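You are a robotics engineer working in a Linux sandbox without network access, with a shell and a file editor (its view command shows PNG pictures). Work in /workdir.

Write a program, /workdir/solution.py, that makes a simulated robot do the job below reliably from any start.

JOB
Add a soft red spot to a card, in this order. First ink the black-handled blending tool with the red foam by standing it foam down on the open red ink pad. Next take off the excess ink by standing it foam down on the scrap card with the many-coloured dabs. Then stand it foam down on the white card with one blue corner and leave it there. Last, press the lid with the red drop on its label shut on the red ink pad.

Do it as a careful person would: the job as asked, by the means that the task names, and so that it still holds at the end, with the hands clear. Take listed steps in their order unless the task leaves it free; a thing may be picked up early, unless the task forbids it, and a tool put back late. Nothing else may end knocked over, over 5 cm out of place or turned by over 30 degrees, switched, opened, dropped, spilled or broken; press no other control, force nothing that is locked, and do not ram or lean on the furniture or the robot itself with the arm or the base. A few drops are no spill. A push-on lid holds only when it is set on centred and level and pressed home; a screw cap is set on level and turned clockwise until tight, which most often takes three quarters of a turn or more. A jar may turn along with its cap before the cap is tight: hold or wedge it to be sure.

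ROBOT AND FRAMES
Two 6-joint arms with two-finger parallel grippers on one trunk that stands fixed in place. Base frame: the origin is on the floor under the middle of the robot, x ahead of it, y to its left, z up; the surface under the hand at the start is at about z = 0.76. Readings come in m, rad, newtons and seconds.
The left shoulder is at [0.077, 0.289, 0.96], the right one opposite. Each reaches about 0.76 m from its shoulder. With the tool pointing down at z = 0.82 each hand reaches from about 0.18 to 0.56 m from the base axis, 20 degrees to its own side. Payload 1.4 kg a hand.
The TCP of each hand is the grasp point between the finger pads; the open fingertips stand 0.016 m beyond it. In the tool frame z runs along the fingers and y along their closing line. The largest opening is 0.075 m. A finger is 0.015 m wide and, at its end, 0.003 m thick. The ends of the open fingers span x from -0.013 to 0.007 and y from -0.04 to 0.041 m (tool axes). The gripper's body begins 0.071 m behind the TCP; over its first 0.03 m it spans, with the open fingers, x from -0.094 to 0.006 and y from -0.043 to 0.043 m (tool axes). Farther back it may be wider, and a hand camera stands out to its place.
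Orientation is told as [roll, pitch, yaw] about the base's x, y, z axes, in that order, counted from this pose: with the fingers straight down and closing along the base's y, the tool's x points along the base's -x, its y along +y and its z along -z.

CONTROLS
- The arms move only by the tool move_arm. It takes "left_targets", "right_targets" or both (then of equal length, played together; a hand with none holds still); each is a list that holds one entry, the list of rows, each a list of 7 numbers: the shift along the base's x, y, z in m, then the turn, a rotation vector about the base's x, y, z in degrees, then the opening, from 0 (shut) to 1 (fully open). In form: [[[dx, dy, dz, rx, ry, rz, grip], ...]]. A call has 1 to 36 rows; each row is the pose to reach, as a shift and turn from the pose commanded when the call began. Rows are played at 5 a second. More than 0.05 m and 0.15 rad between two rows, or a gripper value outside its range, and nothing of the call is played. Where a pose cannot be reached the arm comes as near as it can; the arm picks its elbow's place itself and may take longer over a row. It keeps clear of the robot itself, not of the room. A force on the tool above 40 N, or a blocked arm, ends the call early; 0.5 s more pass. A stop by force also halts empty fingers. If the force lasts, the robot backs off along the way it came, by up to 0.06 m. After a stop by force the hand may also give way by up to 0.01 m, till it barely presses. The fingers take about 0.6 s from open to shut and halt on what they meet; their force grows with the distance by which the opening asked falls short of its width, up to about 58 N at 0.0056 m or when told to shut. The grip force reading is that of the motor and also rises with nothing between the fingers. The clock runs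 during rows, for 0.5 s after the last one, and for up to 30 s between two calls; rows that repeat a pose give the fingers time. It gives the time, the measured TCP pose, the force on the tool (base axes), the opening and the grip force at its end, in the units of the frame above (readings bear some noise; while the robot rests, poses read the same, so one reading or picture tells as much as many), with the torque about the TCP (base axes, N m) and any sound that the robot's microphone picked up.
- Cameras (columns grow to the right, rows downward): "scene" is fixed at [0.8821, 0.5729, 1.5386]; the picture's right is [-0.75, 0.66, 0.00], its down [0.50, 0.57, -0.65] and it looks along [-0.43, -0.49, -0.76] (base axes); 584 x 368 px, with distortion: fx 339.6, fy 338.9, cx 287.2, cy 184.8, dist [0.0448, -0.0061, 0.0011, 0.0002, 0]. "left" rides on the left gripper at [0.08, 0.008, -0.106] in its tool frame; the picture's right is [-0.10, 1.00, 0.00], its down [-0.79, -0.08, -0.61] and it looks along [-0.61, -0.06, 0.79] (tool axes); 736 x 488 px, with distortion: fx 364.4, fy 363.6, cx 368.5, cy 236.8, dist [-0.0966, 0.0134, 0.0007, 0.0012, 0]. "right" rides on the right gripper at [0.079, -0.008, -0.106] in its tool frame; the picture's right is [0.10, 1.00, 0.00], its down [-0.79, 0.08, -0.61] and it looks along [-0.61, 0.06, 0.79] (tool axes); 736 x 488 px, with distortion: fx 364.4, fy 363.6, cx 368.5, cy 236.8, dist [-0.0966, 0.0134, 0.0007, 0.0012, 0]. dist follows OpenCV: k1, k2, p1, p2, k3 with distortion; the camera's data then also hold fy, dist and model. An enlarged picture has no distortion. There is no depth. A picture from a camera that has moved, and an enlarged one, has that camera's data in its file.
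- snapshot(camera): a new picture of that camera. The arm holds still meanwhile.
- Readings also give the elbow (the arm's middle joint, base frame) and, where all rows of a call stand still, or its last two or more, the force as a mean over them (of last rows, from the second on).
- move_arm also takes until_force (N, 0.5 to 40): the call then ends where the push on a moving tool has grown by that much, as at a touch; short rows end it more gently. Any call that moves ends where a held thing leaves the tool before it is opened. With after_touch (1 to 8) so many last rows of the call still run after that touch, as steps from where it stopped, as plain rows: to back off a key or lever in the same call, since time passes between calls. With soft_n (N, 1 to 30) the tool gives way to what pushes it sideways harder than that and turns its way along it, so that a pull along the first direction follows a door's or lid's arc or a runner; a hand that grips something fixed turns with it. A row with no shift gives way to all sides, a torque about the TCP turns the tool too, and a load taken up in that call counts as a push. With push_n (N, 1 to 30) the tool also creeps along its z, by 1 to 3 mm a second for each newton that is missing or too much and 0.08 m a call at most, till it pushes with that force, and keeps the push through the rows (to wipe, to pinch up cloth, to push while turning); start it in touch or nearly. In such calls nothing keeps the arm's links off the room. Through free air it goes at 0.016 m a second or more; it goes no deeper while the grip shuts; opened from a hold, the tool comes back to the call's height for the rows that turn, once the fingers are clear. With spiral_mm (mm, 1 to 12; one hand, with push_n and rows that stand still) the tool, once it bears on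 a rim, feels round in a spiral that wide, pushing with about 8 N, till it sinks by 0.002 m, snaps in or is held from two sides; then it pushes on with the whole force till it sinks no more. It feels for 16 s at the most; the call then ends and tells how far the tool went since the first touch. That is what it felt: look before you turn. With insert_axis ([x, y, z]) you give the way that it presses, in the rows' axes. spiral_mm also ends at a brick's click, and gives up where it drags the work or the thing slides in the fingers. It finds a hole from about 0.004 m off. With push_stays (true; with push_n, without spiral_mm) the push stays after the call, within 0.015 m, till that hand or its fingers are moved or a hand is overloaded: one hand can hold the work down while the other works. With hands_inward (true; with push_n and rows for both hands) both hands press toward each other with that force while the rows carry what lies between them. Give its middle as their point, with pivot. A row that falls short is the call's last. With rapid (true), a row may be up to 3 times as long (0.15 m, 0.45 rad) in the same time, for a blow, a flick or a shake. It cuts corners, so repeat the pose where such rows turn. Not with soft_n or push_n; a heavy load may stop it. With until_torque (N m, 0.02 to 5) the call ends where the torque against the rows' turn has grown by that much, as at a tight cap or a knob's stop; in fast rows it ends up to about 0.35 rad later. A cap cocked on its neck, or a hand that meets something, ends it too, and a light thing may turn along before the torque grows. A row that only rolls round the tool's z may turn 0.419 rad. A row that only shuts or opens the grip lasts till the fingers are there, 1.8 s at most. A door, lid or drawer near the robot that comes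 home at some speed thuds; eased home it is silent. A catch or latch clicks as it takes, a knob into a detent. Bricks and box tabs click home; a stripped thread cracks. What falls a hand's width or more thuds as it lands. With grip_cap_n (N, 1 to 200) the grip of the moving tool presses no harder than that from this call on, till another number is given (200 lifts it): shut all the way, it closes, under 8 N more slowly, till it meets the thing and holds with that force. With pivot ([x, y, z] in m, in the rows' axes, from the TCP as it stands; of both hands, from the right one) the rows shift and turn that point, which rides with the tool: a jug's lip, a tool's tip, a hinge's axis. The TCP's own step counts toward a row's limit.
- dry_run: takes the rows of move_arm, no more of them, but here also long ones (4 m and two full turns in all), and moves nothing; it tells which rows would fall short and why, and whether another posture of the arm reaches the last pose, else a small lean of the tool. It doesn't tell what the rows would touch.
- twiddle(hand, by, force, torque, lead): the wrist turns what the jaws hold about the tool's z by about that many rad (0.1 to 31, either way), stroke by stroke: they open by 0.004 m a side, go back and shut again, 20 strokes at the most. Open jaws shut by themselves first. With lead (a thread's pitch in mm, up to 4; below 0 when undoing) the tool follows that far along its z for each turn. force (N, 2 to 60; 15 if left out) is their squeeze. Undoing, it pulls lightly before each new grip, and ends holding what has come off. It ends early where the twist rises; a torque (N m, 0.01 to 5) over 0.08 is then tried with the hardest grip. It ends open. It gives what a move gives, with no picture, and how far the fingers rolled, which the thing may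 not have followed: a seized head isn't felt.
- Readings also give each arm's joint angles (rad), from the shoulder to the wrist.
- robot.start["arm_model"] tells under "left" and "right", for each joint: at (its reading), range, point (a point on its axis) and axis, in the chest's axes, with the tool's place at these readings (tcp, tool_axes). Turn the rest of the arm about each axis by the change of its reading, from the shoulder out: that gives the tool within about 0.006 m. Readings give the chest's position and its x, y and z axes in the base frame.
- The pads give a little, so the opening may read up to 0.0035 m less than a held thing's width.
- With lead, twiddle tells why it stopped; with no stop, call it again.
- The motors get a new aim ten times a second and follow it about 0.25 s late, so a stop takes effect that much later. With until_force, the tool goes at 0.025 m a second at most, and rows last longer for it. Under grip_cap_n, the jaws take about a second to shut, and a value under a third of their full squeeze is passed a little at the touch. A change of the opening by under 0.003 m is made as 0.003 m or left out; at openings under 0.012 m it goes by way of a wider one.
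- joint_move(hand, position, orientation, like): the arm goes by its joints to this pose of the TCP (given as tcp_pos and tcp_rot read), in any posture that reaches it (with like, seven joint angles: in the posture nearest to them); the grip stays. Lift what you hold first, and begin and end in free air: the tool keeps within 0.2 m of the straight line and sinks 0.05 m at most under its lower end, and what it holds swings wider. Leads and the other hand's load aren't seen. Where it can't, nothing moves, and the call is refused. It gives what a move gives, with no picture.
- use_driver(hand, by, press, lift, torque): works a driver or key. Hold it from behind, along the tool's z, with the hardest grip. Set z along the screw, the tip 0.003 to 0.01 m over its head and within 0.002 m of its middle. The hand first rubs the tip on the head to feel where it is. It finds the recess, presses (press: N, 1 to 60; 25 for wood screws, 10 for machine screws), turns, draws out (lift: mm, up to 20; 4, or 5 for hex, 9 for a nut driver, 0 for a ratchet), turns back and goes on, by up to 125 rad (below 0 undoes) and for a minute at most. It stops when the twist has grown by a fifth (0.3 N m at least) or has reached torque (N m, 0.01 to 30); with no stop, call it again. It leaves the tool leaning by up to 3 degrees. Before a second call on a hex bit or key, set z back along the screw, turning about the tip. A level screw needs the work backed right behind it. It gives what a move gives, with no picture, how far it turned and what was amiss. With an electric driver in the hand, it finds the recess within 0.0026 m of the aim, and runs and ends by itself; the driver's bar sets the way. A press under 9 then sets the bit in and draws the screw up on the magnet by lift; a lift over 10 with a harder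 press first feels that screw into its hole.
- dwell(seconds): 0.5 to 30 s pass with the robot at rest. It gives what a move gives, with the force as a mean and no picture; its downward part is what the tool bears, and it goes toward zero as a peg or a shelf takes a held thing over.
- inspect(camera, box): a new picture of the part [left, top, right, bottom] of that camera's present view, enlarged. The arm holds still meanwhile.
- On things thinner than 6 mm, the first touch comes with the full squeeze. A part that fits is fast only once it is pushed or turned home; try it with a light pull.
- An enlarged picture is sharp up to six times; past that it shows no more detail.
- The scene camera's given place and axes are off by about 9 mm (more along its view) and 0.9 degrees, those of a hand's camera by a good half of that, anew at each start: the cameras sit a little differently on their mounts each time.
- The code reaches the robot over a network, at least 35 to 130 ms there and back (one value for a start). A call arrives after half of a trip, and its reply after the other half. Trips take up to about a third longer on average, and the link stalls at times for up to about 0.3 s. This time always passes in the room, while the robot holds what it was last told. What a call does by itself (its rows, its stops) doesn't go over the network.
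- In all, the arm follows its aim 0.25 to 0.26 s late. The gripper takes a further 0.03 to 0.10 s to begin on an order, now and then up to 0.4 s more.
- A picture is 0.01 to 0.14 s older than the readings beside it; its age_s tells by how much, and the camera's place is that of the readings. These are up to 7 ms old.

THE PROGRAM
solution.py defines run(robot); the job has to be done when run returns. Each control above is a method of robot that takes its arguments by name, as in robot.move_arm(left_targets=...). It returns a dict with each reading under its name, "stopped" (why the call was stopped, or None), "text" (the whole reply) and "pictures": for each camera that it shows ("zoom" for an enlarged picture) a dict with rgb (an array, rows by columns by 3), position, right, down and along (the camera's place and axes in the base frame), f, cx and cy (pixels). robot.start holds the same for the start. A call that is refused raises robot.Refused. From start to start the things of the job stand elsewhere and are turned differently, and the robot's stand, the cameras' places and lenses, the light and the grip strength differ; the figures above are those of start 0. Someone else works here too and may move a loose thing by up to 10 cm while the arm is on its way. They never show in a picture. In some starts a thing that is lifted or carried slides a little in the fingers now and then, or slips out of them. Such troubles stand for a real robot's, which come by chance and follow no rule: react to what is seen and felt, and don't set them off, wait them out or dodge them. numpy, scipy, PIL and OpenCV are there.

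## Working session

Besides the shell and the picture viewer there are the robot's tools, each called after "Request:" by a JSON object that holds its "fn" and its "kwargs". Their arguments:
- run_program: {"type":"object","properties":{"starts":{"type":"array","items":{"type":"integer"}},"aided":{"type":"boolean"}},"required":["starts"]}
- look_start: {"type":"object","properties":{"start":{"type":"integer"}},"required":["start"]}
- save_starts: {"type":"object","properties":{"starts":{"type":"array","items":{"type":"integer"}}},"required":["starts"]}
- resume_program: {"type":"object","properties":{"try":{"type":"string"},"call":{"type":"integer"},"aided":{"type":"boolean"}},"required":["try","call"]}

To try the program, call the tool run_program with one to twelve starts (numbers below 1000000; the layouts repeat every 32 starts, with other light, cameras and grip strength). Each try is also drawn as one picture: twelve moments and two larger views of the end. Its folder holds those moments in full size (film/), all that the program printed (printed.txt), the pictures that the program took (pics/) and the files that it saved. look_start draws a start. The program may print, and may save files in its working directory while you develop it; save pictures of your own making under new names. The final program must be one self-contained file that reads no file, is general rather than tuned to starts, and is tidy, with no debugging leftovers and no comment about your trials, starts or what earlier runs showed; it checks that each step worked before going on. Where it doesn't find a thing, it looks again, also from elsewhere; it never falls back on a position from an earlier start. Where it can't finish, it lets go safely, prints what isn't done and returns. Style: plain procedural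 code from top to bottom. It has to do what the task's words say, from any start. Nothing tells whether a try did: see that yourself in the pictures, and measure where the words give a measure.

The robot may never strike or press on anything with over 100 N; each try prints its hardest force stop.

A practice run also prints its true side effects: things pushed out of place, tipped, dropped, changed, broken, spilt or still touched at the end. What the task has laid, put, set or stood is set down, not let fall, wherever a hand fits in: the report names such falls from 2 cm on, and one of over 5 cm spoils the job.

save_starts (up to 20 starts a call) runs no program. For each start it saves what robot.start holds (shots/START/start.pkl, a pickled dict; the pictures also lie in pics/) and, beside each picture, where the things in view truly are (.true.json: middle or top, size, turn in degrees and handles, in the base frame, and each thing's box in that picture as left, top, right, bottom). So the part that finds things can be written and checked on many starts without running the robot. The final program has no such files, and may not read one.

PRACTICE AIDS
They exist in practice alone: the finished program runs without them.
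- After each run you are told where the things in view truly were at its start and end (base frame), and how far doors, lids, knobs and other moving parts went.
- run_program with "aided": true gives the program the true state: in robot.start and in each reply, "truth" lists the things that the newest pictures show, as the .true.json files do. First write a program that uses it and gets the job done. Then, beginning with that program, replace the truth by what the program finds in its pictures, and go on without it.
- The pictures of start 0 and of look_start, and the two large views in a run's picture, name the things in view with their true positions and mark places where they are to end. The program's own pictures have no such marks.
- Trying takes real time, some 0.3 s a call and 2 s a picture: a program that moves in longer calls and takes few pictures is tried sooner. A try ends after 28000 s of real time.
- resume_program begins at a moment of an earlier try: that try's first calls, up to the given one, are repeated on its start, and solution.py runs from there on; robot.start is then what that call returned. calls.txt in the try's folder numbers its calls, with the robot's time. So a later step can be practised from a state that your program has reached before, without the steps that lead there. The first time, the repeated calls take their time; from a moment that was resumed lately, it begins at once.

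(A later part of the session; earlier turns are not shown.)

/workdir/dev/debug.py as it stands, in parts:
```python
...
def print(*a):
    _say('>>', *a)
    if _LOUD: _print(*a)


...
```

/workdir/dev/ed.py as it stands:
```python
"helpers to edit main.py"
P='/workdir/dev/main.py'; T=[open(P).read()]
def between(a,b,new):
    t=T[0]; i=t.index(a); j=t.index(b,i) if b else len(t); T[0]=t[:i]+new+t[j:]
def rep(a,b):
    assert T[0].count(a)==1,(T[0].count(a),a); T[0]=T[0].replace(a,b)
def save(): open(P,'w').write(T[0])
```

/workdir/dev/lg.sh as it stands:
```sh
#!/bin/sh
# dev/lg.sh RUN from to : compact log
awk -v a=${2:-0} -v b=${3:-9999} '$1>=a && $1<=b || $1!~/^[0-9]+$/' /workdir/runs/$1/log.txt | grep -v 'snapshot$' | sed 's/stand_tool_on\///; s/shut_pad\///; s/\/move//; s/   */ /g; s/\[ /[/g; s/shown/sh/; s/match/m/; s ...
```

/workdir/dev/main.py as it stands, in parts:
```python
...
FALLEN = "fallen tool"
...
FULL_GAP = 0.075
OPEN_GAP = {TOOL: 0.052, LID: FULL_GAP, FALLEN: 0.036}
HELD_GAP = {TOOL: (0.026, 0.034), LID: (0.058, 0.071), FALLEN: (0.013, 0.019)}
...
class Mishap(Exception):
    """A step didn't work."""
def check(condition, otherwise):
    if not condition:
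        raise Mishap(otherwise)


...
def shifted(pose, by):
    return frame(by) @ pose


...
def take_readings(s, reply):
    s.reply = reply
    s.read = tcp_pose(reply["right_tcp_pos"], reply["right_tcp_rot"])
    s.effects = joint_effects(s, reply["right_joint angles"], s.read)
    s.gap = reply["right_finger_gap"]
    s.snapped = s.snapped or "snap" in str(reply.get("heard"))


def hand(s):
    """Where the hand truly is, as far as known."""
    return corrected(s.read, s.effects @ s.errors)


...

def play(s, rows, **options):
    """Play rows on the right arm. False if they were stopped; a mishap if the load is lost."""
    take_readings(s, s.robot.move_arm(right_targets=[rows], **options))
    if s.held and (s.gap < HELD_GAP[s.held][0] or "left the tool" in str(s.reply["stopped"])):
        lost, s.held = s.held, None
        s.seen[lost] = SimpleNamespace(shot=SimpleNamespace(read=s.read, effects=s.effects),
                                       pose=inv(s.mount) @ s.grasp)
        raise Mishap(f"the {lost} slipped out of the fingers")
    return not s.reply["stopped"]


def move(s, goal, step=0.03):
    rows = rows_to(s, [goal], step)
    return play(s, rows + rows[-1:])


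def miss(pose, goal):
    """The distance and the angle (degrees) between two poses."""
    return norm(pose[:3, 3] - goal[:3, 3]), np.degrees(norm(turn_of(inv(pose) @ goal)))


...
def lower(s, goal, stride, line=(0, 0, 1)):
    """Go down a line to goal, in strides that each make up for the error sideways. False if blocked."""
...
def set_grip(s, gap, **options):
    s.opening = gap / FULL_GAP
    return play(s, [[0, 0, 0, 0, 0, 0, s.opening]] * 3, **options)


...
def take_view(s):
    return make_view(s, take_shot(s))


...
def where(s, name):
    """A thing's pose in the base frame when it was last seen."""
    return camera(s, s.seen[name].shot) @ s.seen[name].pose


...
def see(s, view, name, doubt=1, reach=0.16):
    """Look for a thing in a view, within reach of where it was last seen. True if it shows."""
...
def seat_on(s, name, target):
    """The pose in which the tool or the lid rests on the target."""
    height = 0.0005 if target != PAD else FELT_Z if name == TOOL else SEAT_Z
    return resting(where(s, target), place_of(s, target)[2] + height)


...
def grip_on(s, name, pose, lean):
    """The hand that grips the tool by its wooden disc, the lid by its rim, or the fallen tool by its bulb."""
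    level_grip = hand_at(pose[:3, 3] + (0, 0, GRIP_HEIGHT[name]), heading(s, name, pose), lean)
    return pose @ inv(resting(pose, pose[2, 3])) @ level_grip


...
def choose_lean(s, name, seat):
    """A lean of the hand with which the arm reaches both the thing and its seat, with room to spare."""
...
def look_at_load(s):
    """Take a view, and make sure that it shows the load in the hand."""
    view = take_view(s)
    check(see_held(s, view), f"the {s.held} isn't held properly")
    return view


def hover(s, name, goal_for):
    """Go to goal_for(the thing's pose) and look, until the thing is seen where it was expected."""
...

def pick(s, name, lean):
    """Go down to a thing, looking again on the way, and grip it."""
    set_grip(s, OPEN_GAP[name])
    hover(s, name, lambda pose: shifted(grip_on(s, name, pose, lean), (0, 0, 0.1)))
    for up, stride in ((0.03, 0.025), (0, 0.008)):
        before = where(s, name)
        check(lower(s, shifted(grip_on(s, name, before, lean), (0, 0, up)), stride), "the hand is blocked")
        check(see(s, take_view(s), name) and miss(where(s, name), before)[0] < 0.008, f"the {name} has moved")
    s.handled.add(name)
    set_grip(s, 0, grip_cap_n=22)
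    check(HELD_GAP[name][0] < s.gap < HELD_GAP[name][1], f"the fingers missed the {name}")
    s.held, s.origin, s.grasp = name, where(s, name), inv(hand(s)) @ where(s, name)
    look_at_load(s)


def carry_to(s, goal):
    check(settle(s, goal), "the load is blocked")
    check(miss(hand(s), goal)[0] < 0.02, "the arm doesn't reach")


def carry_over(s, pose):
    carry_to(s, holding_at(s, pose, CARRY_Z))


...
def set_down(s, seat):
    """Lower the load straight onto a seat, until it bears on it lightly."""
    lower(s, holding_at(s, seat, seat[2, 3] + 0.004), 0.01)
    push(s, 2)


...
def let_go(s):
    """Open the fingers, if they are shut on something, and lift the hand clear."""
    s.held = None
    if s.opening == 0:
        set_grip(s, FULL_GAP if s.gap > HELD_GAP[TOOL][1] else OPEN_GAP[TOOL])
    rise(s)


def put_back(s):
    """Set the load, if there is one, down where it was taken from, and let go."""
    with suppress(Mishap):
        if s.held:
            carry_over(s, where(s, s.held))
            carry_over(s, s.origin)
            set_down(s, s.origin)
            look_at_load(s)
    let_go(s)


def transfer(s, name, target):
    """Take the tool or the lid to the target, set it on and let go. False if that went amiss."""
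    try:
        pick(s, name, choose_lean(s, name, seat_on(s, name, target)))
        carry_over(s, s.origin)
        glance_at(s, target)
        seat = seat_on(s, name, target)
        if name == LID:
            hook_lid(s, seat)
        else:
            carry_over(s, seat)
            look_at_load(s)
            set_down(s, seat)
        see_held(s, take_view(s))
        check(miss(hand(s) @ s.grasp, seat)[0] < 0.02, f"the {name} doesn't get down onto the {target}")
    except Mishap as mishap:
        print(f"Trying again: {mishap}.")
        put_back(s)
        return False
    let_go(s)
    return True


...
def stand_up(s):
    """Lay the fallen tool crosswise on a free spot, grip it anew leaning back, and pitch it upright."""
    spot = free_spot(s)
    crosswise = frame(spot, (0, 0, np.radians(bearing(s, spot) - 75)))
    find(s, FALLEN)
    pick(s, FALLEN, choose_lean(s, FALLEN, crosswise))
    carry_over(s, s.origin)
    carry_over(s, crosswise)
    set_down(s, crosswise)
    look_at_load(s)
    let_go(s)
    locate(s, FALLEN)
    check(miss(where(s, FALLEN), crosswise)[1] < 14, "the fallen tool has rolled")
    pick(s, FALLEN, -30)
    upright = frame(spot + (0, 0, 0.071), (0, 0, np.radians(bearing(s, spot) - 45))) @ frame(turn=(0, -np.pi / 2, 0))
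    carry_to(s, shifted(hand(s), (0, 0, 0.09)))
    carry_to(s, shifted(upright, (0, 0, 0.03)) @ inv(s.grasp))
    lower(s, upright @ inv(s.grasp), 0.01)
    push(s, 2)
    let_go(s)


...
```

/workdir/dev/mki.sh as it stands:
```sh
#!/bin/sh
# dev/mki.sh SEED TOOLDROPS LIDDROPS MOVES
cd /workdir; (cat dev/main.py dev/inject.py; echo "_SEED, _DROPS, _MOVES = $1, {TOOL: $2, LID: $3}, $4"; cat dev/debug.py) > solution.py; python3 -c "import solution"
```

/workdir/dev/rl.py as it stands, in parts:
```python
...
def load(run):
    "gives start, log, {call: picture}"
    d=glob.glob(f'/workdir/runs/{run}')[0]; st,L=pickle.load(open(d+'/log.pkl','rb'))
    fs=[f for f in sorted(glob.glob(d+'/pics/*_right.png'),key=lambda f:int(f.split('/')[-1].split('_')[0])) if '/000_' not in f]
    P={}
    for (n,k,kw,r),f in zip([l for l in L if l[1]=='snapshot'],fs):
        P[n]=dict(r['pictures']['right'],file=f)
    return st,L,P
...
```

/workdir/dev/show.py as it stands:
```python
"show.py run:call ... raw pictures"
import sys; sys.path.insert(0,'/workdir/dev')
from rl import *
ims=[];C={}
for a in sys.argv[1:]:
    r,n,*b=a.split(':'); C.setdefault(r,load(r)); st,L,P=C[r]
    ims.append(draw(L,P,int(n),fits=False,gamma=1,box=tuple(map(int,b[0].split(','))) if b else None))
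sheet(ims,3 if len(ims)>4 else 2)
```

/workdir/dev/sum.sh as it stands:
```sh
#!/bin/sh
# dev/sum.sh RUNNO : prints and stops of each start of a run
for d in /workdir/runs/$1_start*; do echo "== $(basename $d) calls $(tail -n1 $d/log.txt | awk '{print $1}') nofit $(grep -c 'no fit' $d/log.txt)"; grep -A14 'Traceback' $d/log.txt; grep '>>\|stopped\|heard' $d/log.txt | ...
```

```bash
cd /workdir && export OMP_NUM_THREADS=1 && sh dev/lg.sh 023_start2 101 132 | grep -v 'no fit tool' | sed 's/locate_tool\///; s/stand_up\///' | cut -c1-135; sh dev/lg.sh 023_start1 160 168 | grep -v 'no fit tool' | sed 's/locate_tool\///; s/stand_up\///' | cut -c1-135;  sh dev/lg.sh 023_start3 66 78 | grep -v 'no fit tool' | sed 's/locate_tool\///; s/stand_up\///' | cut -c1-135; python3 dev/show.py 023_start2:131 023_start1:168 023_start1:94 023_start3:75 023_start3:124 023_start2:59
```

```text
101 pick/lower t114 tip [365.8 -205.6 7.7] d [1.7 0.9 -3.5] F [-2. 0. 2.] gap 35.9 0N 
102 fallen tool [367.9 -205. 4.2] yaw 78.0 tilt 0.8 sh 1.00 m 0.86 | true [360. -228. 13.] y-5.0 t99
103 pick/set_grip t117 tip [367.5 -204.7 7.3] d [0 0 0] F [1. 1. 1.] gap 16.4 21N {'grip_cap_n': 22} 
104 fallen tool [368.5 -204.5 4.1] yaw 77.8 tilt 0.9 sh 0.76 m 0.99 inhand [0.1 -0.2 22.3] | true [360. -228. 13.] y-5.0 t99
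105 carry_over/carry_to/settle t118 tip [364.3 -206.1 34.4] d [-0.3 -0.7 33.9] F [-1. 1. -1.] gap 16.4 21N 
106 carry_over/carry_to/settle t124 tip [312.4 -515.5 44.9] d [-44.4 -312.9 6.9] F [-3. 6. 0.] gap 16.0 20N 
107 carry_over/carry_to/settle t126 tip [321.8 -519.5 42.6] d [6.7 -3.6 -3.5] F [-0. 1. 1.] gap 16.0 20N 
108 set_down/lower t127 tip [321.5 -519.1 33.6] d [-1.3 0.7 -10. ] F [0. 0. 1.] gap 16.0 21N 
109 set_down/lower t128 tip [320.7 -518.6 23.7] d [-0.9 0.3 -10. ] F [1. 1. 2.] gap 16.0 21N 
110 set_down/lower t129 tip [320.7 -518.8 14.7] d [-0.1 -0.1 -10. ] F [-0. -0. 2.] gap 16.0 20N 
111 set_down/lower t130 tip [321. -519.4 9. ] d [-0.1 0.1 -7.4] F [-0. 1. 3.] gap 16.0 20N 
112 set_down/push t134 tip [321.2 -519.3 8.8] d [0 0 0] F [-0. 1. 5.] gap 16.0 20N {'push_n': 2, 'insert_axis': [0, 0, -1]} 
113 fallen tool [321.7 -518.1 5.7] yaw -114.5 tilt 0.6 sh 0.76 m 0.87 inhand [0.4 0. 22.3] | true [333. -496. 13.] y163.0 t99
114 let_go/set_grip t135 tip [321. -518.8 3.7] d [0 0 0] F [-1. 0. 2.] gap 52.3 0N 
115 let_go/rise t137 tip [317.5 -514.4 105.4] d [0. 0. 112.3] F [0. 1. -2.] gap 52.3 0N 
116 fallen tool [318.6 -516. 6.6] yaw -111.7 tilt 0.6 sh 1.00 m 0.91 | true [329. -494. 13.] y162.0 t99
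117 pick/set_grip t139 tip [318.2 -515. 107.8] d [0 0 0] F [-0. 0. -2.] gap 36.3 0N 
118 pick/hover/travel t141 tip [317.8 -513.3 120.7] d [-3. -9.4 8.2] F [-2. 4. -1.] gap 36.3 0N 
119 pick/hover/settle t142 tip [318.7 -514.8 110.2] d [0.8 -2.9 -11.2] F [-1. 4. 0.] gap 36.3 0N 
120 fallen tool [318.3 -514.1 5.8] yaw -112.1 tilt 0.8 sh 1.00 m 0.98 | true [329. -494. 13.] y162.0 t99
121 pick/lower t143 tip [319.4 -518.6 87.8] d [-0.7 -0.3 -25. ] F [1. 0. 2.] gap 36.3 0N 
122 pick/lower t145 tip [317.6 -515.4 63.3] d [-1.1 4.3 -25. ] F [-1. 1. 2.] gap 36.3 0N 
123 pick/lower t146 tip [318.3 -514.6 38.8] d [0.7 1.2 -24.5] F [-0. 0. 0.] gap 36.3 0N 
124 fallen tool [318.9 -514.5 6.5] yaw -111.8 tilt 2.4 sh 1.00 m 0.91 | true [329. -494. 13.] y162.0 t99
125 pick/lower t147 tip [318.5 -513.2 28.1] d [0.4 -0.9 -8. ] F [-1. 4. 1.] gap 36.3 0N 
126 pick/lower t148 tip [319.1 -513.9 21.3] d [0.3 -1.4 -8. ] F [-1. 5. 3.] gap 36.3 0N 
127 pick/lower t149 tip [319.4 -515. 14.3] d [-0.2 -0.7 -8. ] F [-1. 2. 3.] gap 36.3 0N 
128 pick/lower t150 tip [320.5 -517.1 11.2] d [-0.5 0.4 -4.8] F [-1. 0. 3.] gap 36.3 0N 
129 no fit fallen tool [318.9 -514.5 6.5]
129 fallen tool [318.2 -514.8 5.6] yaw -111.6 tilt 5.3 sh 1.00 m 0.84 | true [329. -494. 13.] y162.0 t99
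130 pick/set_grip t152 tip [320.5 -516.6 9.2] d [0 0 0] F [-1. 0. 2.] gap 16.4 22N {'grip_cap_n': 22} 
131 no fit fallen tool [317.9 -514.4 5.6]
131 >> Trying again: the fallen tool isn't held properly.
132 carry_over/carry_to/settle t154 tip [318.7 -514.5 35.9] d [-0.1 1.4 33.3] F [1. -3. -1.] gap 16.4 21N 
160 pick/lower t206 tip [320.4 -519.6 85.2] d [-2.1 2.9 -25. ] F [0. 1. 2.] gap 37.6 0N 
161 pick/lower t208 tip [320.9 -517.8 59.1] d [1.1 1.3 -25. ] F [-2. 2. 0.] gap 37.6 0N 
162 pick/lower t209 tip [321.4 -519.7 35.5] d [0.5 -0.5 -23.6] F [-0. -0. 2.] gap 37.6 0N 
163 fallen tool [321.8 -518.9 2.1] yaw -115.9 tilt 1.8 sh 1.00 m 0.96 | true [330. -497. 13.] y158.0 t99
164 pick/lower t210 tip [318.9 -515.8 25.1] d [-0.9 -0.2 -8. ] F [-2. 3. 1.] gap 37.6 0N 
165 pick/lower t211 tip [322.4 -521. 18.6] d [2.7 -3.1 -8. ] F [-1. 2. 1.] gap 37.6 0N 
166 pick/lower t212 tip [322.4 -521.4 11.6] d [-0.6 1.9 -8. ] F [1. 0. 2.] gap 37.6 0N 
167 pick/lower t213 tip [321.6 -518.7 4.9] d [-0.6 2.2 -6.5] F [1. -1. 2.] gap 37.6 1N 
168 no fit fallen tool [321.8 -518.9 2.1]
168 no fit fallen tool [319.9 -513.8 0. ]
168 >> Trying again: the fallen tool has moved.
 66 fallen tool [489.8 -181. 3. ] yaw 137.6 tilt 0.6 sh 0.31 m 0.76 inhand [1.1 -0.2 18.9] | true [501. -197. 13.] y-135.0 t99
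 67 carry_over/carry_to/settle t83 tip [484.3 -187.2 24. ] d [1. -2.4 35. ] F [1. 0. -2.] gap 16.3 18N 
 68 carry_over/carry_to/settle t84 tip [494.3 -185. 39.3] d [7. 3. 14.] F [5. 0. -1.] gap 16.3 17N 
 69 carry_over/carry_to/settle t89 tip [328.4 -516.6 39.7] d [-172.8 -334.5 -1.3] F [4. -2. -1.] gap 16.3 18N 
 70 set_down/lower t90 tip [321.8 -516.5 31.9] d [-7.6 -0.5 -10. ] F [2. -1. 1.] gap 16.3 19N 
 71 set_down/lower t91 tip [322.4 -518.5 26.4] d [-1.1 -0.8 -10. ] F [1. 1. 2.] gap 16.3 18N 
 72 set_down/lower t92 tip [319. -517. 14.3] d [-1.4 1.1 -10. ] F [-2. 1. 1.] gap 16.3 18N 
 73 set_down/lower t94 tip [321.4 -518.5 5.6] d [1.6 -0.2 -10. ] F [-0. 0. 2.] gap 16.3 18N 
 74 set_down/push t97 tip [322.2 -519.5 1.3] d [0 0 0] F [-1. 1. 5.] gap 16.3 18N {'push_n': 2, 'insert_axis': [0, 0, -1]} 
 75 no fit fallen tool [323.2 -520.6 1.6]
 75 >> Trying again: the fallen tool isn't held properly.
 76 carry_over/carry_to/settle t103 tip [482.6 -178.6 35.7] d [166.9 340.4 36.4] F [-5. -2. -0.] gap 16.3 18N 
 77 carry_over/carry_to/settle t104 tip [490.2 -181.5 38.9] d [8. -2.3 2.3] F [-6. -2. -1.] gap 16.3 18N 
 78 carry_over/carry_to/settle t105 tip [492. -184.1 37.7] d [1.6 -2.6 -0.9] F [-6. -2. 0.] gap 16.3 18N 
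```

View /tmp/m.png

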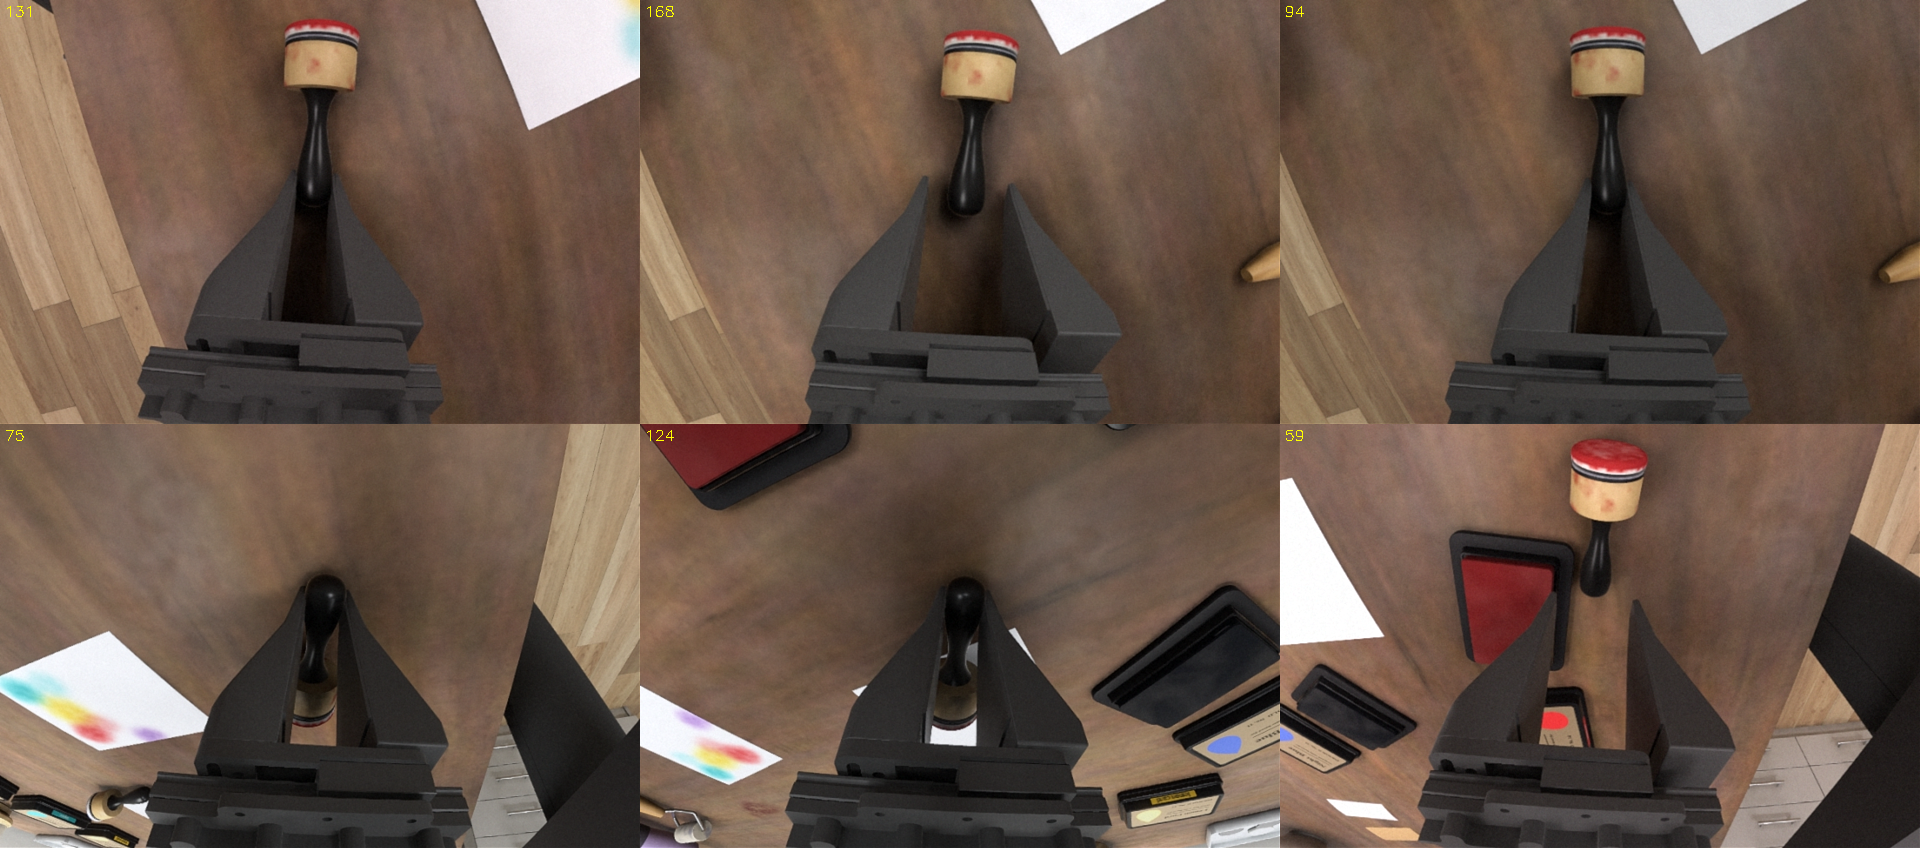

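```bash
cd /workdir && export OMP_NUM_THREADS=1 && python3 - <<'E'
import pickle,numpy as np
st,L=pickle.load(open('runs/023_start3/log.pkl','rb')); p=None
for n,k,kw,r in L:
    if k=='fit': continue
    for t in r.get('truth') or []:
        if t['name']=='red ink pad':
            if p is not None and np.linalg.norm(np.subtract(t['centre'],p))>0.003: print(n,k,p,t['centre'])
            p=t['centre']
E
sh dev/lg.sh 023_start3 20 30 | grep -v 'no fit tool' | sed 's/locate_tool\///; s/stand_up\///' | cut -c1-135
```

```text
27 move_arm [0.446, -0.186, 0.768] [0.362, -0.209, 0.768]
 20 transfer/pick/lower t24 tip [406. -318.1 23.2] d [-0.8 0.6 -8. ] F [2. -1. 2.] gap 52.1 0N 
 21 transfer/pick/lower t25 tip [406.1 -319.3 15.6] d [-0.5 -0.9 -8. ] F [-0. -0. 1.] gap 52.1 0N 
 22 transfer/pick/lower t26 tip [405.4 -319.5 8.7] d [-0.6 0.1 -6.1] F [-1. -0. 2.] gap 52.1 0N 
 23 tool [405.4 -318.4 2.8] yaw 33.2 tilt 0.4 sh 0.76 m 1.00 | true [400. -319. 42.] y118.0 t0
 24 transfer/transfer/pick/set_grip t29 tip [405.2 -319.3 8. ] d [0 0 0] F [-1. 0. 1.] gap 30.0 21N {'grip_cap_n': 22} 
 25 tool [404.7 -319.2 3.9] yaw 29.8 tilt 1.4 sh 0.62 m 1.00 inhand [1.9 0.1 22.5] | true [400. -320. 42.] y118.0 t0
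 26 carry_over/carry_to/settle t30 tip [401.2 -318.5 36.3] d [1.2 1. 34.3] F [-0. -0. -3.] gap 30.0 20N 
 26 >> INJECT drop tool
 27 transfer/transfer/glance_at t34 tip [442.9 -199.5 48.3] d [40.8 116.5 4.9] F [-6. -2. 0.] gap 0.0 29N 
 27 >> Trying again: the tool slipped out of the fingers.
 28 transfer/put_back/let_go/set_grip t35 tip [442.9 -199.4 48.4] d [0 0 0] F [-2. -1. 0.] gap 52.4 0N 
 29 put_back/let_go/rise t37 tip [440.7 -199.7 108.3] d [0. 0. 68.6] F [0. -1. -2.] gap 52.4 0N 
```

```bash
cd /workdir && export OMP_NUM_THREADS=1 && ls runs/019_start2 runs/023_start3/film; sed -n 24,30p runs/023_start3/calls.txt | cut -c1-250; python3 - <<'E'
import pickle,numpy as np
for run in ('019_start2','023_start3'):
    st,L=pickle.load(open(f'runs/{run}/log.pkl','rb')); p=None
    for n,k,kw,r in L:
        if k=='fit': continue
        for t in r.get('truth') or []:
            if t['name']=='red ink pad':
                if p is not None and np.linalg.norm(np.subtract(t['centre'],p))>0.003:
                    print(run,n,k,p,t['centre'],t.get('yaw')); print(r['text'][:900])
                    print(np.round(np.array(kw['right_targets'][0])[:,[0,1,2,6]],3).tolist())
                p=t['centre']
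E
grep -B3 -A3 'INJECT' runs/019_start2/log.txt | sed 's/   */ /g' | cut -c1-170 | head -20
```

```text
runs/019_start2:
calls.txt
film
film.png
log.pkl
log.txt
pics
printed.txt
solution.py

runs/023_start3/film:
00_0s.png
01_19s.png
02_42s.png
03_59s.png
04_83s.png
05_103s.png
06_131s.png
07_157s.png
08_198s.png
09_233s.png
10_290s.png
11_333s.png
24 28.7 s move_arm
25 28.9 s snapshot
26 30.2 s move_arm
27 33.5 s move_arm
28 35.2 s move_arm
29 36.8 s move_arm
30 37.0 s snapshot
019_start2 27 move_arm [0.419, -0.183, 0.768] [0.356, -0.181, 0.768] 75.0
time_s: 29.3
left_tcp_pos: [0.2772, 0.419, 0.9705]
left_tcp_rot: [0.005, 0.01, 0.002]
left_ft_force: [-1.9, -1.6, -0.6]
left_mean force: [-1.89, -1.05, -0.57]
left_ft_torque: [0.04, 0.04, 0.01]
left_finger_gap: 0.0749
left_grip_force: 0.0
left_joint angles: [-0.424, 0.065, 0.0, 1.799, 1.286, 1.58, -0.422]
left_elbow: [0.0941, 0.315, 1.223]
right_tcp_pos: [0.3812, -0.2439, 0.8212]
right_tcp_rot: [0.061, -0.355, 0.115]
right_ft_force: [-1.5, -0.6, 1.0]
right_mean force: [-2.07, -0.99, 0.15]
right_ft_torque: [-0.06, 0.07, -0.03]
right_finger_gap: 0.0
right_grip_force: 27.0
right_joint angles: [0.143, 0.246, 0.0, 2.225, 0.314, 1.518, 0.024]
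right_elbow: [0.1429, -0.2879, 1.2161]
right joints allow a turn about the tool's z of: [2.094, -2.094]
chest position: [0.0001, 0.0, 0.9598]
chest axes: [[1.0, 0.0, 0.0], [0.0, 1.0, 0.0], [0.0, 0.0, 1.0]]
[[0.009, 0.015, 0.001, 0.0], [0.017, 0.03, 0.002, 0.507], [0.026, 0.046, 0.002, 0.507], [0.035, 0.061, 0.003, 0.0], [0.035, 0.061, 0.003, 0.0], [0.035, 0.061, 0.003, 0.0], [0.035, 0.061, 0.003, 0.0], [0.035, 0.061, 0.003, 0.0], [0.035, 0.061, 0.003, 0.0], [0.035, 0.061, 0.003, 0.0]]
023_start3 27 move_arm [0.446, -0.186, 0.768] [0.362, -0.209, 0.768] 170.0
time_s: 33.5
left_tcp_pos: [0.2801, 0.4208, 0.9712]
left_tcp_rot: [0.007, -0.012, -0.001]
left_ft_force: [-1.5, -1.8, -0.2]
left_mean force: [-1.61, -1.12, -1.03]
left_ft_torque: [0.06, 0.01, 0.03]
left_finger_gap: 0.0749
left_grip_force: 0.0
left_joint angles: [-0.428, 0.058, 0.0, 1.799, 1.271, 1.573, -0.429]
left_elbow: [0.092, 0.315, 1.2241]
right_tcp_pos: [0.4348, -0.2016, 0.8214]
right_tcp_rot: [-0.021, -0.311, 0.22]
right_ft_force: [-5.6, -1.8, 0.2]
right_mean force: [-3.32, -1.31, 0.51]
right_ft_torque: [0.04, -0.07, 0.02]
right_finger_gap: 0.0
right_grip_force: 29.1
right_joint angles: [0.267, 0.475, 0.0, 1.885, 0.473, 1.607, 0.044]
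right_elbow: [0.195, -0.263, 1.1949]
right joints allow a turn about the tool's z of: [2.094, -2.094]
chest position: [0.0001, 0.0002, 0.9599]
chest axes: [[1.0, 0.0, 0.0], [0.0, 1.0, 0.0], [0.0, 0.0, 1.0]]
[[0.006, 0.017, 0.001, 0.0], [0.012, 0.033, 0.001, 0.0], [0.017, 0.05, 0.002, 0.0], [0.023, 0.067, 0.003, 0.0], [0.029, 0.083, 0.004, 0.507], [0.035, 0.1, 0.004, 0.507], [0.041, 0.116, 0.005, 0.0], [0.041, 0.116, 0.005, 0.0], [0.041, 0.116, 0.005, 0.0], [0.041, 0.116, 0.005, 0.0], [0.041, 0.116, 0.005, 0.0], [0.041, 0.116, 0.005, 0.0], [0.041, 0.116, 0.005, 0.0]]
 25 transfer/transfer/pick/look_at_load/take_view snapshot
 25 red blending tool [ 354.5 -305.4 3.3] yaw -2.9 tilt 0.2 shown 0.70 match 0.99 inhand [ 2.9 0. 23.8] | true [ 353. -305. 42.] y-23.0 t0
 26 carry_over/carry_to/settle/move t27 tip [ 352. -304.9 37.2] d [ 0.6 0.4 34.7] F [ 2. -1. -3.] gap 30.0 21N 
 26 >> INJECT drop red blending tool
 27 transfer/transfer/glance_at/move t29 tip [ 389.7 -243.7 47. ] d [34.6 60.9 3.1] F [-2. -1. 1.] gap 0.0 27N 
 27 >> Trying again: the red blending tool slipped out of the fingers.
 28 transfer/put_back/let_go/set_grip t31 tip [ 389.6 -243.2 47. ] d [0 0 0] F [1. 0. 0.] gap 51.9 0N 
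--
 73 red blending tool [ 361.8 -178.2 18.3] yaw 18.8 tilt 0.2 shown 0.70 match 0.99 inhand [ 3.8 -0.1 24. ] | true [ 359. -179. 58.] y0.0 t0
 74 carry_over/carry_to/settle/move t75 tip [ 357.7 -179.9 35.6] d [ 0.4 0.2 19.7] F [-0. 0. -1.] gap 30.0 20N 
 75 carry_over/carry_to/settle/move t76 tip [ 363.1 -177.1 43.9] d [5.9 2.6 8.3] F [ 3. 1. -2.] gap 30.0 21N 
 75 >> INJECT drop red blending tool
 76 transfer/transfer/glance_at/move t79 tip [ 429.5 -299.3 52.1] d [ 62.7 -123.2 0.1] F [1. 1. 1.] gap 0.0 25N 
 76 >> Trying again: the red blending tool slipped out of the fingers.
 77 transfer/put_back/let_go/set_grip t81 tip [ 429.5 -298.9 52. ] d [0 0 0] F [-2. 0. 1.] gap 51.9 0N 
```

```bash
cd /workdir && export OMP_NUM_THREADS=1 && PYTHONPATH=dev python3 - <<'E'
from ed import *
rep('FALLEN: 0.036}','FALLEN: 0.029}')
between('def pick(s, name, lean):','def carry_to','''def pick(s, name, lean):
    """Go down to a thing, looking again on the way, and grip it."""
    set_grip(s, OPEN_GAP[name])
    hover(s, name, lambda pose: shifted(grip_on(s, name, pose, lean), (0, 0, 0.1)))
    for up, stride in ((0.03, 0.025), (0, 0.008)):
        before = where(s, name)
        check(lower(s, shifted(grip_on(s, name, before, lean), (0, 0, up)), stride), "the hand is blocked")
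        if up or name != FALLEN:                    # between the fingers the fallen tool hardly shows
            check(see(s, take_view(s), name) and miss(where(s, name), before)[0] < 0.008, f"the {name} has moved")
    s.handled.add(name)
    set_grip(s, 0, grip_cap_n=22)
    check(HELD_GAP[name][0] < s.gap < HELD_GAP[name][1], f"the fingers missed the {name}")
    s.held, s.origin, s.grasp = name, where(s, name), inv(hand(s)) @ where(s, name)


''')
rep('''        pick(s, name, choose_lean(s, name, seat_on(s, name, target)))
''','''        pick(s, name, choose_lean(s, name, seat_on(s, name, target)))
        look_at_load(s)
''')
between('def play(s, rows','def move(','''def lose_hold(s):
    """Note that the load, if there was one, is no longer held but lies near the hand."""
    if s.held:
        s.seen[s.held] = SimpleNamespace(shot=SimpleNamespace(read=s.read, effects=s.effects),
                                         pose=inv(s.mount) @ s.grasp)
    s.held = None


def play(s, rows, **options):
    """Play rows on the right arm. False if they were stopped; a mishap if the load is lost."""
    take_readings(s, s.robot.move_arm(right_targets=[rows], **options))
    load = s.held
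    if load and (s.gap < HELD_GAP[load][0] or "left the tool" in str(s.reply["stopped"])):
        lose_hold(s)
        raise Mishap(f"the {load} slipped out of the fingers")
    return not s.reply["stopped"]


''')
rep('''    """Open the fingers, if they are shut on something, and lift the hand clear."""
    s.held = None
''','''    """Open the fingers, if they are shut on something, and lift the hand clear."""
    lose_hold(s)
''')
rep('''            set_down(s, s.origin)
            look_at_load(s)
''','''            set_down(s, s.origin)
''')
rep('''    set_down(s, crosswise)
    look_at_load(s)
''','''    set_down(s, crosswise)
''')
rep('''            carry_over(s, where(s, s.held))
''','''            carry_over(s, hand(s) @ s.grasp)
''')
save()
E
sh dev/mki.sh 0 1 0 0
```

```text
(no output)
```

Request:
{"fn": "run_program", "kwargs": {"starts": [1,3], "aided": true}}

```text
start 1: the program ran to its end; ended at 535 s after 417 calls; force stops 0; side effects: none; picture: runs/024_start1/film.png
truly, at the start (base frame, m): blending tool for red ink middle [0.362, -0.324, 0.802], turned 88.0 degrees; red ink pad middle [0.33, -0.138, 0.768], turned 171.0 degrees; scrap card with trial dabs middle [0.45, -0.41, 0.761], its own corners [[0.373, -0.366, 0.76], [0.388, -0.473, 0.76], [0.527, -0.454, 0.76], [0.512, -0.347, 0.76]], 100% lying open; white card with a blue corner middle [0.539, -0.174, 0.761], its own corners [[0.469, -0.119, 0.76], [0.469, -0.227, 0.76], [0.609, -0.228, 0.76], [0.609, -0.12, 0.76]], 100% lying open; red ink pad lid middle [0.37, -0.01, 0.767], turned -90.0 degrees; ink roller middle [0.517, -0.62, 0.767], turned -90.0 degrees; red foam pad middle [0.362, -0.324, 0.763], turned 88.0 degrees; rubber roller middle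 [0.584, -0.62, 0.776], turned to 1.8 degrees (shut 0.0, open 360.0); craft heat tool middle [0.546, -0.735, 0.785], turned -90.0 degrees; blue ink pad middle [0.545, -0.042, 0.768], turned -59.0 degrees; cream card middle [0.52, 0.315, 0.761], its own corners [[0.452, 0.371, 0.76], [0.448, 0.263, 0.76], [0.588, 0.258, 0.76], [0.592, 0.366, 0.76]], 100% lying open; blue ink pad lid middle [0.634, 0.001, 0.767], turned -64.0 degrees; blending tool for blue ink middle [0.553, -0.256, 0.773], turned -84.0 degrees; embosser lever middle [0.517, -0.94, 0.875], turned to -0.0 degrees (shut 0.0, open 33.0)
truly, at the end (base frame, m): blending tool for red ink middle [0.541, -0.172, 0.803], turned 170.0 degrees; red ink pad middle [0.336, -0.146, 0.768], turned 173.0 degrees; scrap card with trial dabs middle [0.45, -0.41, 0.761], its own corners [[0.374, -0.365, 0.76], [0.388, -0.472, 0.76], [0.526, -0.454, 0.76], [0.512, -0.347, 0.76]], 100% lying open; white card with a blue corner middle [0.54, -0.173, 0.76], its own corners [[0.47, -0.119, 0.76], [0.47, -0.227, 0.76], [0.609, -0.228, 0.76], [0.61, -0.12, 0.76]], 100% lying open; red ink pad lid middle [0.336, -0.146, 0.772], turned 172.0 degrees; blending tool for blue ink middle [0.553, -0.256, 0.773], turned -84.0 degrees; red foam pad middle [0.541, -0.172, 0.764], turned 170.0 degrees; blue foam pad middle [0.591, -0.251, 0.779], turned -84.0 degrees; cream card middle [0.52, 0.315, 0.761], its own corners [[0.452, 0.371, 0.76], [0.448, 0.263, 0.76], [0.588, 0.258, 0.76], [0.592, 0.366, 0.76]], 100% lying open; stamping platform lid middle [0.528, 0.53, 0.773], turned to -0.5 degrees (shut 0.0, open 171.0); stamping platform middle [0.531, 0.53, 0.769], turned -90.0 degrees; blue ink pad middle [0.545, -0.042, 0.768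], turned -59.0 degrees; blue ink pad lid middle [0.634, 0.001, 0.767], turned -64.0 degrees; teal ink pad lid middle [0.75, -0.19, 0.772], turned -87.0 degrees; black ink pad lid middle [0.754, -0.315, 0.772], turned -106.0 degrees; teal ink pad middle [0.75, -0.19, 0.768], turned -87.0 degrees
truly, parts that move: rubber roller turns from 0 (shut) to 360 (open) degrees: 1.8 at the start, 1.8 to 1.8 on the way, 1.8 at the end; embosser lever turns from 0 (shut) to 33 (open) degrees: -0 at the start, -0 to -0 on the way, -0 at the end; stamping platform lid turns from 0 (shut) to 171 (open) degrees: -0.5 at the start, -0.5 to -0.5 on the way, -0.5 at the end; heat tool switch turns from -12 (shut) to 12 (open) degrees: -12 at the start, -12 to -12 on the way, -12 at the end

start 3: the program ran to its end; ended at 222 s after 174 calls; force stops 0; side effects: none; picture: runs/024_start3/film.png
truly, at the start (base frame, m): blending tool for red ink middle [0.4, -0.319, 0.802], turned 118.0 degrees; red ink pad middle [0.446, -0.186, 0.768], turned 162.0 degrees; scrap card with trial dabs middle [0.5, -0.46, 0.761], its own corners [[0.423, -0.416, 0.76], [0.438, -0.523, 0.76], [0.577, -0.504, 0.76], [0.562, -0.397, 0.76]], 100% lying open; white card with a blue corner middle [0.589, -0.224, 0.761], its own corners [[0.519, -0.169, 0.76], [0.519, -0.277, 0.76], [0.659, -0.278, 0.76], [0.659, -0.17, 0.76]], 100% lying open; red foam pad middle [0.4, -0.319, 0.763], turned 118.0 degrees; red ink pad lid middle [0.42, -0.06, 0.767], turned -90.0 degrees; blending tool for blue ink middle [0.603, -0.306, 0.773], turned -84.0 degrees; blue ink pad middle [0.595, -0.092, 0.768], turned -59.0 degrees; blue foam pad middle [0.641, -0.301, 0.779], turned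 -84.0 degrees; blue ink pad lid middle [0.684, -0.049, 0.767], turned -64.0 degrees; cream card middle [0.57, 0.265, 0.761], its own corners [[0.502, 0.321, 0.76], [0.498, 0.213, 0.76], [0.638, 0.208, 0.76], [0.642, 0.316, 0.76]], 100% lying open
truly, at the end (base frame, m): blending tool for red ink middle [0.358, -0.202, 0.773], turned 33.0 degrees; red ink pad middle [0.446, -0.186, 0.768], turned 162.0 degrees; scrap card with trial dabs middle [0.5, -0.46, 0.761], its own corners [[0.423, -0.416, 0.76], [0.438, -0.523, 0.76], [0.577, -0.504, 0.76], [0.562, -0.397, 0.76]], 100% lying open; white card with a blue corner middle [0.589, -0.224, 0.761], its own corners [[0.519, -0.169, 0.76], [0.519, -0.277, 0.76], [0.659, -0.278, 0.76], [0.659, -0.17, 0.76]], 100% lying open; red foam pad middle [0.382, -0.232, 0.779], turned 33.0 degrees; blending tool for blue ink middle [0.603, -0.306, 0.773], turned -84.0 degrees; blue foam pad middle [0.641, -0.301, 0.779], turned -84.0 degrees; ink roller middle [0.567, -0.67, 0.767], turned -90.0 degrees; stamping platform lid middle [0.578, 0.48, 0.773], turned to -0.5 degrees (shut 0.0, open 171.0); stamping platform middle [0.581, 0.48, 0.769], turned -90.0 degrees; rubber roller middle [0.634, -0.67, 0.776], turned to 1.8 degrees (shut 0.0, open 360.0); cream card middle [0.57, 0.265, 0.761], its own corners [[0.502, 0.321, 0.76], [0.498, 0.213, 0.76], [0.638, 0.208, 0.76], [0.642, 0.316, 0.76]], 100% lying open; red ink pad lid middle [0.42, -0.06, 0.767], turned -90.0 degrees; blue ink pad middle [0.595, -0.092, 0.768], turned -59.0 degrees; black ink pad lid middle [0.804, -0.365, 0.772], turned -106.0 degrees; craft heat tool middle [0.596, -0.785, 0.785], turned -90.0 degrees
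truly, parts that move: stamping platform lid turns from 0 (shut) to 171 (open) degrees: -0.5 at the start, -0.5 to -0.5 on the way, -0.5 at the end; rubber roller turns from 0 (shut) to 360 (open) degrees: 1.8 at the start, 1.8 to 1.8 on the way, 1.8 at the end
```

```bash
cd /workdir && export OMP_NUM_THREADS=1 && sh dev/sum.sh 024 | grep -v 'heard=snap\|stopped in' | cut -c1-110; sh dev/lg.sh 024_start3 28 62 | grep -v 'no fit tool\|/travel t.*gap 7' | sed 's/locate_tool\///; s/stand_up\///' | cut -c1-135
```

```text
== 024_start1 calls 417 nofit 151
 26 >> INJECT drop red blending tool
 27 >> Trying again: the red blending tool slipped out of the fingers.
155 >> INJECT drop red blending tool
156 >> Trying again: the red blending tool slipped out of the fingers.
211 >> INJECT drop red blending tool
212 >> Trying again: the red blending tool slipped out of the fingers.
244 >> Trying again: the fallen tool has moved.
417 >> Done: the tool is inked and blotted and stands on the white card; the pad is shut.
== 024_start3 calls 174 nofit 268
 26 >> INJECT drop red blending tool
 27 >> Trying again: the red blending tool slipped out of the fingers.
 62 >> Trying again: the fallen tool has moved.
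 93 >> Trying again: the fallen tool has moved.
124 >> Trying again: the fallen tool has moved.
155 >> Trying again: the fallen tool has moved.
174 >> Not done: ink the tool; blot it on the scrap card; stand it on the white card; shut the ink pad (not fo
 28 transfer/put_back/let_go/set_grip t35 tip [442.1 -199.3 48.7] d [0 0 0] F [0. 0. 1.] gap 52.4 0N 
 29 put_back/let_go/rise t36 tip [440.3 -200.1 108.9] d [0. 0. 68.3] F [-0. -0. -2.] gap 52.4 0N 
 31 locate/find/set_grip t38 tip [441.5 -199.7 111.2] d [0 0 0] F [-1. -1. -2.] gap 74.9 0N 
 48 find/set_grip t60 tip [215.7 -202.3 197. ] d [0 0 0] F [-2. -1. -2.] gap 74.9 0N 
 50 no fit fallen tool [442.4 -199.8 44.1]
 50 no fit fallen tool [415. -143. 0.]
 50 no fit fallen tool [443.9 -104. 0. ]
 50 no fit fallen tool [397.5 -104.5 0. ]
 50 no fit fallen tool [407.8 -150. 15.5]
 50 no fit fallen tool [429.6 -114.8 15.5]
 52 no fit fallen tool [442.4 -199.8 44.1]
 52 no fit fallen tool [351.5 -179.6 0. ]
 52 no fit fallen tool [408.3 -176.1 -0. ]
 52 no fit fallen tool [390.5 -104.5 0. ]
 52 fallen tool [344.5 -182. 1.9] yaw 128.1 tilt 3.0 sh 1.00 m 1.00 | true [358. -202. 13.] y33.0 t99
 54 pick/set_grip t68 tip [331. -121.9 222.1] d [0 0 0] F [-1. -0. 0.] gap 28.9 0N 
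 55 pick/hover/travel t71 tip [344.6 -178.8 115. ] d [13.9 -58.6 -106. ] F [4. 2. 1.] gap 28.9 0N 
 56 pick/hover/settle t72 tip [345. -181. 107.] d [-0.3 -3.2 -10.1] F [1. 2. 1.] gap 28.9 0N 
 57 fallen tool [348.9 -184.3 -1.4] yaw 128.3 tilt 3.1 sh 0.96 m 0.77 | true [358. -202. 13.] y33.0 t99
 58 pick/lower t74 tip [351.5 -185.3 84.6] d [3.7 -4.1 -25. ] F [-1. -1. 1.] gap 28.9 0N 
 59 pick/lower t75 tip [346.2 -185.6 55.7] d [-2.4 1.1 -25. ] F [-2. -1. 0.] gap 28.9 0N 
 60 pick/lower t76 tip [351.5 -184. 35.3] d [2.4 1.3 -24.2] F [-1. -0. 1.] gap 28.9 0N 
 61 pick/lower t78 tip [349.5 -184.2 31.5] d [-2.6 -0.2 -3.7] F [0. -1. 1.] gap 28.9 0N 
 62 no fit fallen tool [348.9 -184.3 -1.4]
 62 no fit fallen tool [354.9 -190.2 0. ]
 62 no fit fallen tool [415. -143. 0.]
 62 no fit fallen tool [337.2 -186.9 15.5]
 62 no fit fallen tool [418.8 -142.9 15.5]
 62 >> Trying again: the fallen tool has moved.
```

```bash
cd /workdir && export OMP_NUM_THREADS=1 && python3 dev/rl.py 024_start3 200,120,540,400 57 62
```

```text
(no output)
```

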